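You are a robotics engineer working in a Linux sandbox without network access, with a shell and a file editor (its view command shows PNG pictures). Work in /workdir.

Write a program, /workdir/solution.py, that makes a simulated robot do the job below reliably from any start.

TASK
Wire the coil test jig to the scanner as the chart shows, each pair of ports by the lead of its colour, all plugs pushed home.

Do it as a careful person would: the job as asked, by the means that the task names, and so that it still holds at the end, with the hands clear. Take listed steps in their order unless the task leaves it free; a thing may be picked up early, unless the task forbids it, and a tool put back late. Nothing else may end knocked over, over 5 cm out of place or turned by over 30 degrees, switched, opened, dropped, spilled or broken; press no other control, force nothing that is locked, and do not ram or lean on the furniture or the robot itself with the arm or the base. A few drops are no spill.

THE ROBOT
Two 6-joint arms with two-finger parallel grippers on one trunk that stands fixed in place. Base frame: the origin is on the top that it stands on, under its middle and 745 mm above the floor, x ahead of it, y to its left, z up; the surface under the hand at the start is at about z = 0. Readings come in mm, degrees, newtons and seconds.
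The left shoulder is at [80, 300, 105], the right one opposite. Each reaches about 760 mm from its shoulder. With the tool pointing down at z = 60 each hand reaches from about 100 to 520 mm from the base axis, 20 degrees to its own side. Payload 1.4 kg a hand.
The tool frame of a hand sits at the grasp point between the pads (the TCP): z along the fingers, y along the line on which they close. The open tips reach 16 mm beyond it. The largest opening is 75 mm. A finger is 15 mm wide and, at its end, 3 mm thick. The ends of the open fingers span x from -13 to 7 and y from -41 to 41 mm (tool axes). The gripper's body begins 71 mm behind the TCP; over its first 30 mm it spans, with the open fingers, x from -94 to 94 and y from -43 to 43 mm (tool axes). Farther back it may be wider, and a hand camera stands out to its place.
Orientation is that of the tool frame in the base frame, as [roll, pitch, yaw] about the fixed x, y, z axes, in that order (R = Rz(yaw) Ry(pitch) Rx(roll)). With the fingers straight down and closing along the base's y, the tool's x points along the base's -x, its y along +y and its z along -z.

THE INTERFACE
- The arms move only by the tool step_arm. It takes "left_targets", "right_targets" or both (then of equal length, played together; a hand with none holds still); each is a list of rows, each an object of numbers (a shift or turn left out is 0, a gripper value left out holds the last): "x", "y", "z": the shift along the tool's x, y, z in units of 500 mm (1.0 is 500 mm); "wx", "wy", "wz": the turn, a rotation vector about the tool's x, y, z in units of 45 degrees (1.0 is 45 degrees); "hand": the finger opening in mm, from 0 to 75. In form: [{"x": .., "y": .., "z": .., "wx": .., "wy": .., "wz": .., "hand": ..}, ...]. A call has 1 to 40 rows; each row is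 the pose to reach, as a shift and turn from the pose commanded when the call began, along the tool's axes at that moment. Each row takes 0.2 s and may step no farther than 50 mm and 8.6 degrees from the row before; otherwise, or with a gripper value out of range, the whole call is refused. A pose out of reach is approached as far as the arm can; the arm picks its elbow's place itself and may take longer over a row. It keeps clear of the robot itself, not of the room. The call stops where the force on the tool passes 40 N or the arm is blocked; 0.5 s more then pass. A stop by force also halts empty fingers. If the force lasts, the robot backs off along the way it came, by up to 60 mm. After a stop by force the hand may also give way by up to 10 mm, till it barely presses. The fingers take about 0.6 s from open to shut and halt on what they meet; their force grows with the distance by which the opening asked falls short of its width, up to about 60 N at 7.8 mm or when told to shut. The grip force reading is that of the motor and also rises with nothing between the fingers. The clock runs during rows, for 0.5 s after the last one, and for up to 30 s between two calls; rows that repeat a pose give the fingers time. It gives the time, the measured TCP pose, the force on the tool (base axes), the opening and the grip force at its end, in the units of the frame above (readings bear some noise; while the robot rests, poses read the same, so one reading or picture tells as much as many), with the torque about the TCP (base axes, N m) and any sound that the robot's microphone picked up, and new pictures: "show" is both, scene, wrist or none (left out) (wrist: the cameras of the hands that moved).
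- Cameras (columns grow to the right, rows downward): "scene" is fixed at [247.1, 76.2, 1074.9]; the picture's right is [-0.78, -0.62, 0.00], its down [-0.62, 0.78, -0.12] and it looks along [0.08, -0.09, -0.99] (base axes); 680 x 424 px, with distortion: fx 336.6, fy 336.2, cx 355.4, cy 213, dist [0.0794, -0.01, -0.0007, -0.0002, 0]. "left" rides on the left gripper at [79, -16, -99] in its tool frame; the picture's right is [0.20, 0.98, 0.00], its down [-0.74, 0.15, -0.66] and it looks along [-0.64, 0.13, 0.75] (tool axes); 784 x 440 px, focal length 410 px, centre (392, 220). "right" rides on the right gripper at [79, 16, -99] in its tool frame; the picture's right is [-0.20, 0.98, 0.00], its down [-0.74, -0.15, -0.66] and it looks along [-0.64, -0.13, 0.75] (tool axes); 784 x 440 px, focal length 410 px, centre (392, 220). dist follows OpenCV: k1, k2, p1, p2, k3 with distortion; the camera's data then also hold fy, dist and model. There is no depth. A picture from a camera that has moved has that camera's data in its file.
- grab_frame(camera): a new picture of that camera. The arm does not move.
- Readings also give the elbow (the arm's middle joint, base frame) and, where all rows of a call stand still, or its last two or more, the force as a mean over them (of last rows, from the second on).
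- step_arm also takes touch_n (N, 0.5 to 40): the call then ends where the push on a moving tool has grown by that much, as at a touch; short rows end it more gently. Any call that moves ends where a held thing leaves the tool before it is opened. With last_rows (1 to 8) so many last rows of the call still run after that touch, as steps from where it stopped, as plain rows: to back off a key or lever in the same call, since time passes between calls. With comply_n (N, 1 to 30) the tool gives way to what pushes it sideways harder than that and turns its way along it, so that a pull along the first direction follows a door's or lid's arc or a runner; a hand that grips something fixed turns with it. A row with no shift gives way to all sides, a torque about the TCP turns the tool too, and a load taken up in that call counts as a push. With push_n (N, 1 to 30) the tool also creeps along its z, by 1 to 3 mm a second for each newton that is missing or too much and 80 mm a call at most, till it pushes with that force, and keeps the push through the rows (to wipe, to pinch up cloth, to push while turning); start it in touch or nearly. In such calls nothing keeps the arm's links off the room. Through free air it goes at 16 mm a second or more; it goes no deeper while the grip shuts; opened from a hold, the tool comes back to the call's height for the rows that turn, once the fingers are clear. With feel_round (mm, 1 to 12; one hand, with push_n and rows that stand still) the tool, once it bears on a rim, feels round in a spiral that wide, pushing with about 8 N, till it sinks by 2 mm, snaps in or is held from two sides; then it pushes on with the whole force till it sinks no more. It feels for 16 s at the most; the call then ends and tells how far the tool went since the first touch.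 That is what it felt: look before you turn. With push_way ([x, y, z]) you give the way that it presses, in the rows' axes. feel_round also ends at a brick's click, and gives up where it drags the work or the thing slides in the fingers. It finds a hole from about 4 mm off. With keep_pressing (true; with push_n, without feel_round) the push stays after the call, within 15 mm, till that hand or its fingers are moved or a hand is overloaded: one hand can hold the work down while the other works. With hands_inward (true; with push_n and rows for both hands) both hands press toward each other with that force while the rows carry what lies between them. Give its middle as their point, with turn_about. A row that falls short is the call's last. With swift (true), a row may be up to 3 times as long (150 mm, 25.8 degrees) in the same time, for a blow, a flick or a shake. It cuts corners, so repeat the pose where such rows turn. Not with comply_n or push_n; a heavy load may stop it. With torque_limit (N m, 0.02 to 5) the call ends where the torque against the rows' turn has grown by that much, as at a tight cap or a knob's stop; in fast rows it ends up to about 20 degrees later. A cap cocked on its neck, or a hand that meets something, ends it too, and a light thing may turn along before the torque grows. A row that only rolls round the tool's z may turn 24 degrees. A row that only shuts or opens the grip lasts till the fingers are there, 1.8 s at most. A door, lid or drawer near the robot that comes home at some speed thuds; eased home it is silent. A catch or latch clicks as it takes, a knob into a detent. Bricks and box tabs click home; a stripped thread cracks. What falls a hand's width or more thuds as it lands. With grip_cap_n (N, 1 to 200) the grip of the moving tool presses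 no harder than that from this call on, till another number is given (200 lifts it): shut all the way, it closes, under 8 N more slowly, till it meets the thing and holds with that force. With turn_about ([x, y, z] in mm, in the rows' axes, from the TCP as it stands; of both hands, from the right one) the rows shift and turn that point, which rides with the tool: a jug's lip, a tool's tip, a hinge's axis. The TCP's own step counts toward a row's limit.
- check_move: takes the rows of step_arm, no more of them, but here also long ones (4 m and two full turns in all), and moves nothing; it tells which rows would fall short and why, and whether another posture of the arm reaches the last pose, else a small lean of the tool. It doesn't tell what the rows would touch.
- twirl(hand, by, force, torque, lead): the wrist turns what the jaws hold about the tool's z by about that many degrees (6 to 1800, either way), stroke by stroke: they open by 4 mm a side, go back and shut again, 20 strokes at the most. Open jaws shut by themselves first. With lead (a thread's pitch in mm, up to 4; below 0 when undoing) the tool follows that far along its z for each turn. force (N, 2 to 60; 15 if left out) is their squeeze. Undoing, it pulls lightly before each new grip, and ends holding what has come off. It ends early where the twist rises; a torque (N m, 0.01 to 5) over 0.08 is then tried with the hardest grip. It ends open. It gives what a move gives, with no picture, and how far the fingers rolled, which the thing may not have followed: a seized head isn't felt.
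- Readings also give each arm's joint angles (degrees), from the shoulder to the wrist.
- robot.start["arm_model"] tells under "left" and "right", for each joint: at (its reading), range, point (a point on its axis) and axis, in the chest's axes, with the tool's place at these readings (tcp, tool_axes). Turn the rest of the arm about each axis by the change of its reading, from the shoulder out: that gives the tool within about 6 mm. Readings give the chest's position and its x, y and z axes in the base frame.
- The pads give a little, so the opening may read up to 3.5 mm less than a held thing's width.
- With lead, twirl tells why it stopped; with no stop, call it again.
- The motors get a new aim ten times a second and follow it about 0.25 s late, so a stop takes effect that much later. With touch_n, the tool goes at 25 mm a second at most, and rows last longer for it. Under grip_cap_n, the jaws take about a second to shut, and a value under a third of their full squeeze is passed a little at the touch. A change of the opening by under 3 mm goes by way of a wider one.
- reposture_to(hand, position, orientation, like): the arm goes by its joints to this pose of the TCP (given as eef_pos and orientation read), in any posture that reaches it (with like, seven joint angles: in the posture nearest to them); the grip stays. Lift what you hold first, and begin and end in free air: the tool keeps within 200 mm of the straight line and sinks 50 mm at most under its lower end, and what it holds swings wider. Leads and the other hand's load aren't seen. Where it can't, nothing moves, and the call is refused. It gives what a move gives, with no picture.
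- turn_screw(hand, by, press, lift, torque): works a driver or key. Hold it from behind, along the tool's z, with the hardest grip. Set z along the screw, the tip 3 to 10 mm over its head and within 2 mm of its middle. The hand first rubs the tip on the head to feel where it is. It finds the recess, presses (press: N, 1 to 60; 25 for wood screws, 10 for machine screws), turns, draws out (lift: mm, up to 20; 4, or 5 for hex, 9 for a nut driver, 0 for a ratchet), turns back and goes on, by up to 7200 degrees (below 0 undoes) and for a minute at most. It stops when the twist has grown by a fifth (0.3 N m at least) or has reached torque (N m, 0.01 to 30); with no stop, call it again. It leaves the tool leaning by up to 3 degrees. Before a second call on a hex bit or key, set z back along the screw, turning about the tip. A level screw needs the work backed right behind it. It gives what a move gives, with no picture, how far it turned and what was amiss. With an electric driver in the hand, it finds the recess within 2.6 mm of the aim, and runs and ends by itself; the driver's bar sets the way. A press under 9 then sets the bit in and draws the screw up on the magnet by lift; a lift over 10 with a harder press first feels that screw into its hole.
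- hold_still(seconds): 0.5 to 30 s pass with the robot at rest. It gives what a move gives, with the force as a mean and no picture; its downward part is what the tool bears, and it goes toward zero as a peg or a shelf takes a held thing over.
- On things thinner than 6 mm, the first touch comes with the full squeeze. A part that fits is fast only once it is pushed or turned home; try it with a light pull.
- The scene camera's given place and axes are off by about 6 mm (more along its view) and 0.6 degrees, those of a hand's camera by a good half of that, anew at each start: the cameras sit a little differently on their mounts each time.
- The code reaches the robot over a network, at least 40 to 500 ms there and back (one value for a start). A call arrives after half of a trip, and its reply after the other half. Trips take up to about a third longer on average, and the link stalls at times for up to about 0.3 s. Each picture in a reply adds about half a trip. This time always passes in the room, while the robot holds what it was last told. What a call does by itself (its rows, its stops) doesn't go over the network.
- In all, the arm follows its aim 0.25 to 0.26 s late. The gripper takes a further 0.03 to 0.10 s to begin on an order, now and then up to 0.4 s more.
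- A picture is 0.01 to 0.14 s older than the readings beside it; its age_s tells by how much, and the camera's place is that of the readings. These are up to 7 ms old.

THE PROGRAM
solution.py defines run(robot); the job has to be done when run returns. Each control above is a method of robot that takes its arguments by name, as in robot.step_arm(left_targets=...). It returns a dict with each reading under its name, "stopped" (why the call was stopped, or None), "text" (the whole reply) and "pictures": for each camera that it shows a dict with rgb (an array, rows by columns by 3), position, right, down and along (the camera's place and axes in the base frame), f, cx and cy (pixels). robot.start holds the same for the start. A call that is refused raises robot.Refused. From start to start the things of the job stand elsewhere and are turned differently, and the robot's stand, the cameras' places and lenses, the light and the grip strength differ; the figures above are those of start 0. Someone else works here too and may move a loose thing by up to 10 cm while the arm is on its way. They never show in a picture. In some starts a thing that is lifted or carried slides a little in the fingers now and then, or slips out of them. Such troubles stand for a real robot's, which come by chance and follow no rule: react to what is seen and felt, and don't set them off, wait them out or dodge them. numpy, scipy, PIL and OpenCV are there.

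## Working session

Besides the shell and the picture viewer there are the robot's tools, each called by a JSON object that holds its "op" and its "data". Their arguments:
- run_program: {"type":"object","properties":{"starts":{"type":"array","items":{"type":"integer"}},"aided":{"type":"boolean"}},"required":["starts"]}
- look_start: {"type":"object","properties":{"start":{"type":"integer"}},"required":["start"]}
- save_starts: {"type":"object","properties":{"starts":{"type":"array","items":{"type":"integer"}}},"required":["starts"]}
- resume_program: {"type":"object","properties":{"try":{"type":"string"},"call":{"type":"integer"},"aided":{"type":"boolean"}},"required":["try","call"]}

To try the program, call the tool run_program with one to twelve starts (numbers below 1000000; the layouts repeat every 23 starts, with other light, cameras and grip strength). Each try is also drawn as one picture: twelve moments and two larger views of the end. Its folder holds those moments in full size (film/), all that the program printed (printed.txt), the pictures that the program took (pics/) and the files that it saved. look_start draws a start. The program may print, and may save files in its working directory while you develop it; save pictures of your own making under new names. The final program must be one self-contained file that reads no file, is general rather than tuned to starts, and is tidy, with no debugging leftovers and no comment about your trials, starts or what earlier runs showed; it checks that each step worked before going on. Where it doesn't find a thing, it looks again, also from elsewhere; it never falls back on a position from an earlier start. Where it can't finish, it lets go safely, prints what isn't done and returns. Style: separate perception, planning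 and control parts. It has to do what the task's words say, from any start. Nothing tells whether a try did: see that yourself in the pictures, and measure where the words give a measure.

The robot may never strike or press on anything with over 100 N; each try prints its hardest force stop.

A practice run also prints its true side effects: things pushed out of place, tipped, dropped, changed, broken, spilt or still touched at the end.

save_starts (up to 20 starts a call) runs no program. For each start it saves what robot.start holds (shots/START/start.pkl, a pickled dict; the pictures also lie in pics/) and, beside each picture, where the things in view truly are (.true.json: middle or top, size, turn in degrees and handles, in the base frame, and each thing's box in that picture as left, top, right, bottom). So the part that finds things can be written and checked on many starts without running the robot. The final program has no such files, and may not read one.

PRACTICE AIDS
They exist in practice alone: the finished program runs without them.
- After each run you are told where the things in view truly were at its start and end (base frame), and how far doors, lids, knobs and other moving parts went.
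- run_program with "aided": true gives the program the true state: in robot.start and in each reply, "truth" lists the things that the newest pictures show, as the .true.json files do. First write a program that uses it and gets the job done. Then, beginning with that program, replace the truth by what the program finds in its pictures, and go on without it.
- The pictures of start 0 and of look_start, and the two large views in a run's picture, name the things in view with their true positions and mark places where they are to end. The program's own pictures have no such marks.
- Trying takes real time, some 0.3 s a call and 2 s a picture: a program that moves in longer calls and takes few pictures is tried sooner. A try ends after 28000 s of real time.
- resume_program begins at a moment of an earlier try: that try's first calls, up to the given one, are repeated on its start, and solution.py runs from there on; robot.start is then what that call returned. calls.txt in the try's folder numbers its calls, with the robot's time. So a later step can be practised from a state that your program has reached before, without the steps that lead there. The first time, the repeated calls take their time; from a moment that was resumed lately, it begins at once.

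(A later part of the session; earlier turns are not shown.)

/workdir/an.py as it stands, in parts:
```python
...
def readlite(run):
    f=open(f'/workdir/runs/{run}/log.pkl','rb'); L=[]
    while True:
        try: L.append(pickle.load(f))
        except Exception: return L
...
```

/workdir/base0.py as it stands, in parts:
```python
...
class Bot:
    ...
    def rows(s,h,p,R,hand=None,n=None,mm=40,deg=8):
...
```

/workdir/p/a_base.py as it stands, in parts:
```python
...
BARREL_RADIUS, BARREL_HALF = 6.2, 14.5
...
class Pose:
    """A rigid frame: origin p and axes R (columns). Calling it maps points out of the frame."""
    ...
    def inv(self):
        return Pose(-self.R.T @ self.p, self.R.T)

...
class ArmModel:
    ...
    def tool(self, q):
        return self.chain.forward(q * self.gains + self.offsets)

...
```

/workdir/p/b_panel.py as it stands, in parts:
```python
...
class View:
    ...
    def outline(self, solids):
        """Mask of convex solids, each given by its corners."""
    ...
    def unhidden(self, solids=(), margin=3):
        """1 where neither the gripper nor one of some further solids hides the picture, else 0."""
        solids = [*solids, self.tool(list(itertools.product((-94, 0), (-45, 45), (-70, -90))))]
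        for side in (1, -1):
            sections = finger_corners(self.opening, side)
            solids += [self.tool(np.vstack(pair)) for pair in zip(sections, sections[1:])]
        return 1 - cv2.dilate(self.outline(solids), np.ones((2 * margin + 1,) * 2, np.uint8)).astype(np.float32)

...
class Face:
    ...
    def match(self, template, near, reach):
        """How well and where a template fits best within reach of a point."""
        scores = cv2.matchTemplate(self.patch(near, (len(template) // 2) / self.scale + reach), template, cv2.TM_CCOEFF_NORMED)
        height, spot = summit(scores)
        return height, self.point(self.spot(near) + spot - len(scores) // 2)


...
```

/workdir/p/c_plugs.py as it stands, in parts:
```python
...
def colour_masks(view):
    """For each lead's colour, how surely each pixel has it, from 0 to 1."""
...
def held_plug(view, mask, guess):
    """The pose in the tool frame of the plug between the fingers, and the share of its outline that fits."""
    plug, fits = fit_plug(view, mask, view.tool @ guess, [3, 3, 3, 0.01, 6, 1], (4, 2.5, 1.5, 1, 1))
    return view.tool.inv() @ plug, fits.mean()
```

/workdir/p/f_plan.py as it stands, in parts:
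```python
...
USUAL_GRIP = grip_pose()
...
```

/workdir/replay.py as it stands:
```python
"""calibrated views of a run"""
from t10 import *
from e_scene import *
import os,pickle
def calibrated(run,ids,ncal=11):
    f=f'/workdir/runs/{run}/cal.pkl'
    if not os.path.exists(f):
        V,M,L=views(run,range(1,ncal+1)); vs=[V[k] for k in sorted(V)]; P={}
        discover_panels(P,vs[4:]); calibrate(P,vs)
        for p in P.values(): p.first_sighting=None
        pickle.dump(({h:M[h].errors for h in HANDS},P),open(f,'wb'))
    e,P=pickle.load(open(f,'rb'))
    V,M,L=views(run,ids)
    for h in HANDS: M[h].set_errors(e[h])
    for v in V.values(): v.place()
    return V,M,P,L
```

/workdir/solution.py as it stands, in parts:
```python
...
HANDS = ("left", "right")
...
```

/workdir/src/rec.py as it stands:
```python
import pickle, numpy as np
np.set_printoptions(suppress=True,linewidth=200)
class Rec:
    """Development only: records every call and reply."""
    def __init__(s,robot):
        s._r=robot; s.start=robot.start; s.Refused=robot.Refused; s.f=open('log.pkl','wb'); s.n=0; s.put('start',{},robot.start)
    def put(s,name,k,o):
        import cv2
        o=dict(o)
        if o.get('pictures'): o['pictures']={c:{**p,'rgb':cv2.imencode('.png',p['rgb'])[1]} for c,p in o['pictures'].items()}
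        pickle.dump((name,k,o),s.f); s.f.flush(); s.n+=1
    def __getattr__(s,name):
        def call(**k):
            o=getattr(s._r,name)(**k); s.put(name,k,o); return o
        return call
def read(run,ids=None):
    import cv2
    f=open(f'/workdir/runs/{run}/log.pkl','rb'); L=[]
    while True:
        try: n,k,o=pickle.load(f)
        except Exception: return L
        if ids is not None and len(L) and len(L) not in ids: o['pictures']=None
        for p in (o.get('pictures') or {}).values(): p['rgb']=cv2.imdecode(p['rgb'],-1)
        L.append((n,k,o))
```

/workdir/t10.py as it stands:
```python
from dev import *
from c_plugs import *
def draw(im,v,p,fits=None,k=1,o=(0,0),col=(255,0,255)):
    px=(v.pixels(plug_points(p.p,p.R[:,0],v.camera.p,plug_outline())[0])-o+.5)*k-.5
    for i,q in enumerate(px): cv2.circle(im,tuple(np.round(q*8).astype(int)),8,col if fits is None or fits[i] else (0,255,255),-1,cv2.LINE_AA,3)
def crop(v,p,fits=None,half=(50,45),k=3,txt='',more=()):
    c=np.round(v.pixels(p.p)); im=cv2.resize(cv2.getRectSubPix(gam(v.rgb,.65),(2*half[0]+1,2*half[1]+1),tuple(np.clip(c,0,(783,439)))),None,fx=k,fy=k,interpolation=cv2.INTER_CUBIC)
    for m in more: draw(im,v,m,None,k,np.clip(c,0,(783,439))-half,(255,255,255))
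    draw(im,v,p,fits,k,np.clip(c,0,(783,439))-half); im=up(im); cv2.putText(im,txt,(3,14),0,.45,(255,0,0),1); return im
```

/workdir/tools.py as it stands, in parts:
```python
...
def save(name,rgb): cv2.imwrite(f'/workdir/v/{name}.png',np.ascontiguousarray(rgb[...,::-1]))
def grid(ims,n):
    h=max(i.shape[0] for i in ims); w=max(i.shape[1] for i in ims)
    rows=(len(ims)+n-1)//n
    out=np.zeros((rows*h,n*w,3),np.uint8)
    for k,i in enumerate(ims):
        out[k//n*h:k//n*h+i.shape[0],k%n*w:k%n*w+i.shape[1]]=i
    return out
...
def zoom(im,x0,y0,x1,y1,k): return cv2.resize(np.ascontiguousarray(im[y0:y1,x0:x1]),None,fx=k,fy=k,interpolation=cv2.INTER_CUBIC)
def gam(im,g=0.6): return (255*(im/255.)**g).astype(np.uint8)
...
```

View /workdir/v/a.png

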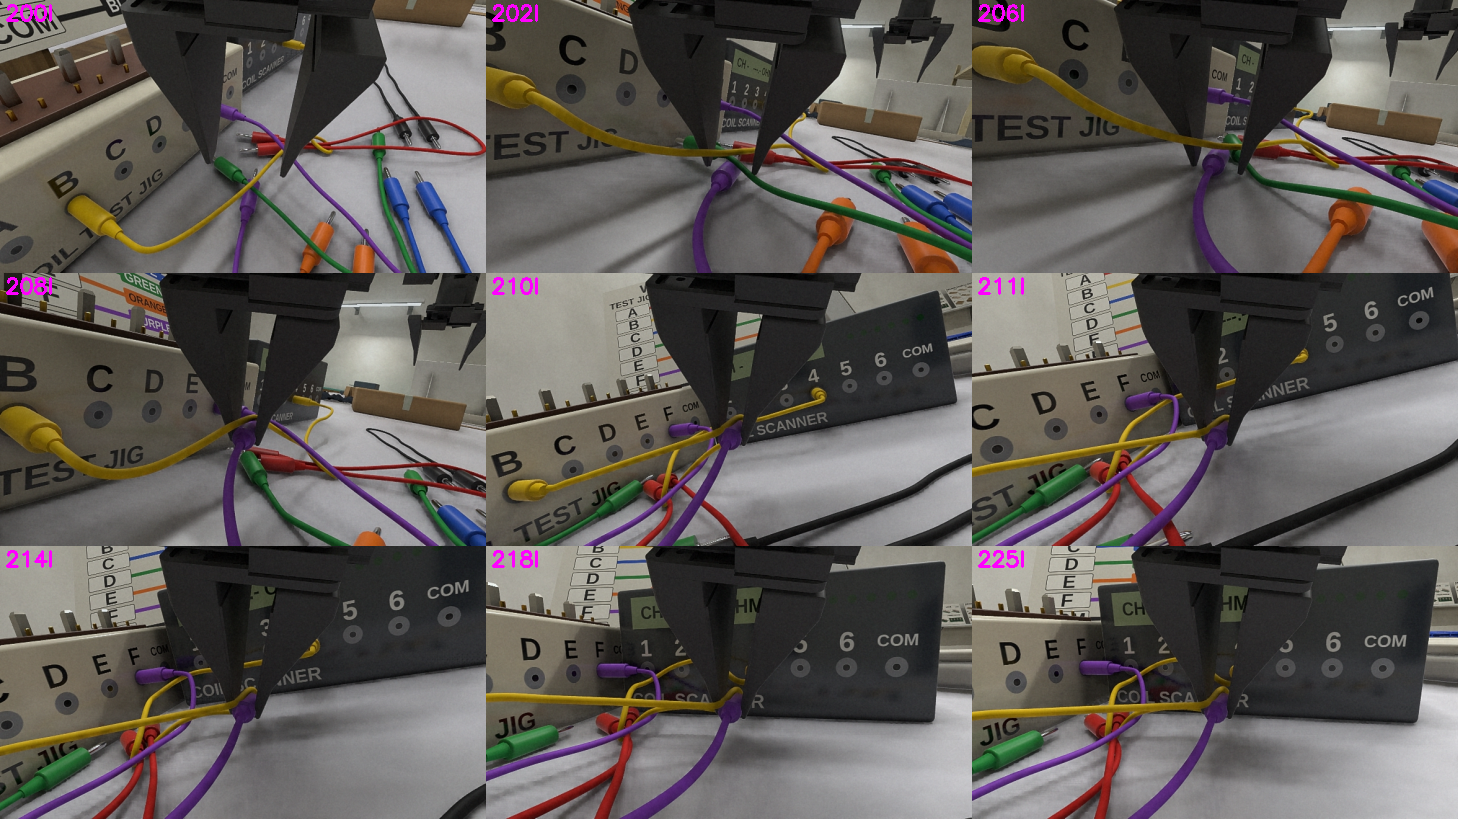

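```bash
cd /workdir; export OMP_NUM_THREADS=1; cat > u5.py <<'E'
from an import *
import re,collections
for run in sys.argv[1:]:
    L=readlite(run); t=0; tot=collections.Counter(); rows=[]
    for i,(n,k,r) in enumerate(L[1:],1):
        if 'clock' not in r: continue
        nr=max(len(k.get(h+'_targets',[])) for h in HANDS); pics=len(r.get('pictures') or {})
        dt=r['clock']-t; t=r['clock']; rows.append((i,nr,pics,round(dt,1),round(dt-nr*.2-.5,1)))
        tot['rows']+=nr*.2; tot['settle']+=.5; tot['other']+=dt-nr*.2-.5
    print(run,len(L),{k:round(v) for k,v in tot.items()})
    if run==sys.argv[1]: print(' '.join('%d:%d/%d/%.1f'%(a,b,c,e) for a,b,c,d,e in rows if 68<a<102 or 200<a<228 or a<14))
E
python u5.py 018_start0 018_start2 018_start21; ls -l --time-style=full-iso runs/018_start0/solution.py runs/018_start*/film.png runs/018_start0/pics/001* | cut -c30-
```

```text
018_start0 290 {'rows': 346, 'settle': 144, 'other': 100}
1:0/0/0.4 2:0/0/0.4 3:27/2/0.3 4:21/2/0.4 5:17/2/0.5 6:9/2/0.4 7:9/2/0.5 8:21/2/0.5 9:29/2/0.5 10:15/2/0.5 11:11/2/1.4 12:29/2/6.6 13:17/1/1.2 69:1/0/0.2 70:1/0/0.2 71:1/0/0.3 72:3/0/0.2 73:4/0/0.2 74:6/1/0.2 75:30/2/0.5 76:21/0/1.2 77:27/1/0.2 78:23/1/0.6 79:4/1/0.5 80:4/1/0.4 81:4/1/0.4 82:4/0/0.4 83:6/1/0.2 84:18/0/0.4 85:13/0/0.2 86:5/0/0.3 87:4/0/0.2 88:6/0/0.2 89:23/2/0.3 90:15/1/1.0 91:11/1/0.5 92:4/1/0.4 93:4/1/0.4 94:4/0/0.3 95:6/1/0.3 96:21/0/0.4 97:34/1/0.2 98:10/1/0.5 99:4/1/0.5 100:4/1/0.4 101:4/1/0.4 201:32/2/0.5 202:15/1/1.1 203:13/1/0.6 204:4/1/0.4 205:4/1/0.5 206:4/1/0.4 207:4/1/0.4 208:4/0/0.5 209:6/1/0.2 210:40/0/0.4 211:2/0/0.3 212:12/0/0.2 213:5/0/0.2 214:4/0/0.2 215:6/0/0.3 216:40/0/0.2 217:3/2/0.3 218:21/0/0.9 219:35/1/0.3 220:18/1/0.4 221:4/1/0.4 222:4/1/0.4 223:4/1/0.4 224:4/0/0.4 225:6/1/0.2 226:22/1/0.4 227:9/1/0.5
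018_start2 347 {'rows': 339, 'settle': 173, 'other': 54}
018_start21 233 {'rows': 318, 'settle': 116, 'other': 97}
702 1970-01-01 00:00:00.000000000 +0000 runs/018_start0/film.png
789 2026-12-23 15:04:45.570106768 +0000 runs/018_start0/solution.py
485 1970-01-01 00:00:00.000000000 +0000 runs/018_start12/film.png
265 1970-01-01 00:00:00.000000000 +0000 runs/018_start2/film.png
229 1970-01-01 00:00:00.000000000 +0000 runs/018_start21/film.pngls: cannot access 'runs/018_start0/pics/001*': No such file or directory
```

```bash
cd /workdir; export OMP_NUM_THREADS=1; cat ed.py; cat > u6.py <<'E'
from replay import *
from f_plan import *
import re
def barrel(plug,r): return plug([[s,r*np.cos(a),r*np.sin(a)] for s in (-BARREL_HALF,BARREL_HALF) for a in np.radians(range(0,360,30))])
for run in sys.argv[1:]:
    lines=open(f'runs/{run}/dev.txt').read().split('\n'); items=[]; seq=0
    for l in lines:
        m=re.match(r'\s*[\d.]+ #(\d+) (\w) +(\w+)(.*)',l)
        if not m: continue
        i,h,kind,rest=int(m[1]),m[2],m[3],m[4]
        if kind=='step': colour=rest.split()[1]; seq+=1; direct='None 0.0' in rest or '0.0'==rest.split()[-1]
        if kind in('held',) and direct and (not items or items[-1][0]!=i): items.append((i,{'l':'left','r':'right'}[h],colour,seq))
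    V,M,P,L=calibrated(run,[i for i,*_ in items]); last=None; out=''
    for i,h,colour,seq in items:
        if (i,h) not in V: continue
        v=V[i,h]
        if seq!=last: print(out); out=f'{run[4:]} {i} {h[0]} {colour}: '; held=USUAL_GRIP.inv()@Pose((-1.5,0,0)); last=seq; n=0
        n+=1
        if n>4: continue
        ms=colour_masks(v)
        e,share=held_plug(v,ms[colour],held)
        if share>.33: held=e
        sil=v.outline([barrel(v.tool@held,5.0)])*v.unhidden()
        f={c:(m*sil).sum()/sil.sum() for c,m in ms.items()}; c=max((c for c in f if c!=colour),key=f.get)
        out+='| s%.2f own%.2f %s%.2f '%(share,f[colour],c[:3],f[c])
    print(out)
E
python u6.py 018_start0 018_start12 018_start2 018_start21
```

```text
def edit(f,*pairs):
    s=open('/workdir/p/'+f).read()
    for a,b in pairs:
        if isinstance(a,tuple):
            i=s.index(a[0]); j=s.index(a[1],i) if a[1] else len(s); s=s[:i]+b+s[j:]
        else:
            assert s.count(a)==1,(a,s.count(a)); s=s.replace(a,b)
    open('/workdir/p/'+f,'w').write(s)

start0 20 l green: | s0.12 own0.49 bla0.18 
start0 32 r yellow: | s0.56 own1.00 bla0.00 | s0.53 own0.99 red0.00 | s0.50 own1.00 red0.00 | s0.50 own1.00 red0.00 
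start0 95 r yellow: | s0.47 own0.99 bla0.01 | s0.38 own0.99 red0.00 | s0.41 own0.99 red0.00 | s0.47 own1.00 red0.00 
start0 157 r red: | s0.56 own0.95 ora0.02 | s0.50 own0.93 ora0.00 | s0.50 own1.00 ora0.00 | s0.50 own0.99 ora0.00 
start0 209 r red: | s0.59 own0.90 bla0.07 
start0 225 l red: | s0.56 own0.99 ora0.00 | s0.66 own0.95 ora0.00 | s0.69 own0.98 ora0.00 | s0.66 own1.00 ora0.00 
start0 263 r black: | s0.22 own0.83 gre0.03 | s0.12 own0.72 red0.00 | s0.09 own0.86 red0.00 | s0.00 own0.84 red0.00 

start12 18 l green: | s0.31 own0.84 bla0.13 
start12 30 r yellow: | s0.44 own1.00 red0.00 | s0.41 own1.00 red0.00 | s0.41 own1.00 red0.00 | s0.44 own1.00 red0.00 
start12 102 l yellow: | s0.59 own1.00 red0.00 | s0.59 own1.00 red0.00 | s0.62 own1.00 red0.00 | s0.59 own1.00 red0.00 
start12 151 l purple: | s0.28 own0.67 gre0.16 | s0.53 own0.90 bla0.00 | s0.72 own0.93 red0.00 | s0.72 own0.94 bla0.00 
start12 208 l purple: | s0.56 own0.92 bla0.02 | s0.53 own0.99 bla0.00 | s0.56 own1.00 bla0.00 | s0.53 own1.00 bla0.00 

start2 18 r yellow: | s0.59 own1.00 bla0.00 | s0.47 own0.96 red0.00 | s0.47 own1.00 red0.00 | s0.44 own1.00 red0.00 
start2 76 r yellow: | s0.59 own1.00 bla0.00 | s0.47 own0.96 red0.00 | s0.47 own0.97 red0.00 | s0.50 own1.00 red0.00 
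start2 131 l green: | s0.44 own0.87 bla0.06 | s0.34 own0.72 bla0.00 | s0.34 own0.75 bla0.01 | s0.47 own0.80 bla0.00 
start2 157 l green: | s0.50 own0.88 bla0.00 
start2 173 r green: | s0.44 own0.88 bla0.00 | s0.38 own0.80 bla0.00 | s0.50 own0.95 bla0.00 | s0.53 own0.92 bla0.05 
start2 199 r red: | s0.38 own0.86 ora0.12 | s0.53 own0.88 bla0.00 | s0.38 own0.63 yel0.31 | s0.41 own0.52 yel0.40 
start2 314 l purple: | s0.53 own0.96 bla0.01 | s0.59 own0.84 red0.00 | s0.62 own0.91 red0.00 | s0.62 own0.91 red0.00 

start21 18 l purple: | s0.47 own0.95 bla0.01 | s0.50 own0.95 red0.00 | s0.50 own0.97 red0.00 | s0.50 own0.99 red0.00 
start21 51 r red: | s0.62 own0.90 bla0.06 | s0.53 own0.96 ora0.00 | s0.47 own1.00 ora0.00 | s0.44 own0.99 ora0.00 
start21 100 r red: | s0.66 own0.93 bla0.04 
start21 116 l red: | s0.50 own1.00 ora0.00 | s0.59 own0.98 ora0.00 | s0.59 own1.00 ora0.00 | s0.59 own1.00 ora0.00 
start21 158 r purple: | s0.53 own0.87 bla0.01 | s0.41 own0.85 bla0.00 | s0.47 own0.97 red0.00 | s0.47 own0.94 red0.00 
start21 205 l orange: | s0.47 own1.00 red0.00 | s0.47 own1.00 red0.00 | s0.47 own1.00 red0.00 | s0.47 own1.00 red0.00 
```

```bash
cd /workdir; export OMP_NUM_THREADS=1; cat > u2.py <<'E'
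from tools import *
ims=[]
for run,i,c in [('018_start12',208,'left'),('018_start12',210,'left'),('018_start2',197,'right'),('018_start2',199,'right'),('018_start2',200,'right'),('018_start12',151,'left'),('018_start0',263,'right'),('018_start0',265,'right')]:
    L=read(run,[i]); o=L[i][2]; im=o['pictures'][c]['rgb'][::-1,::-1]
    z=zoom(gam(im,.7),272,130,512,400,1.6); cv2.putText(z,f'{run[4:]} {i}',(5,20),0,.7,(255,0,255),2); ims.append(z)
save('a',grid(ims,4))
E
python u2.py
```

```text
(no output)
```

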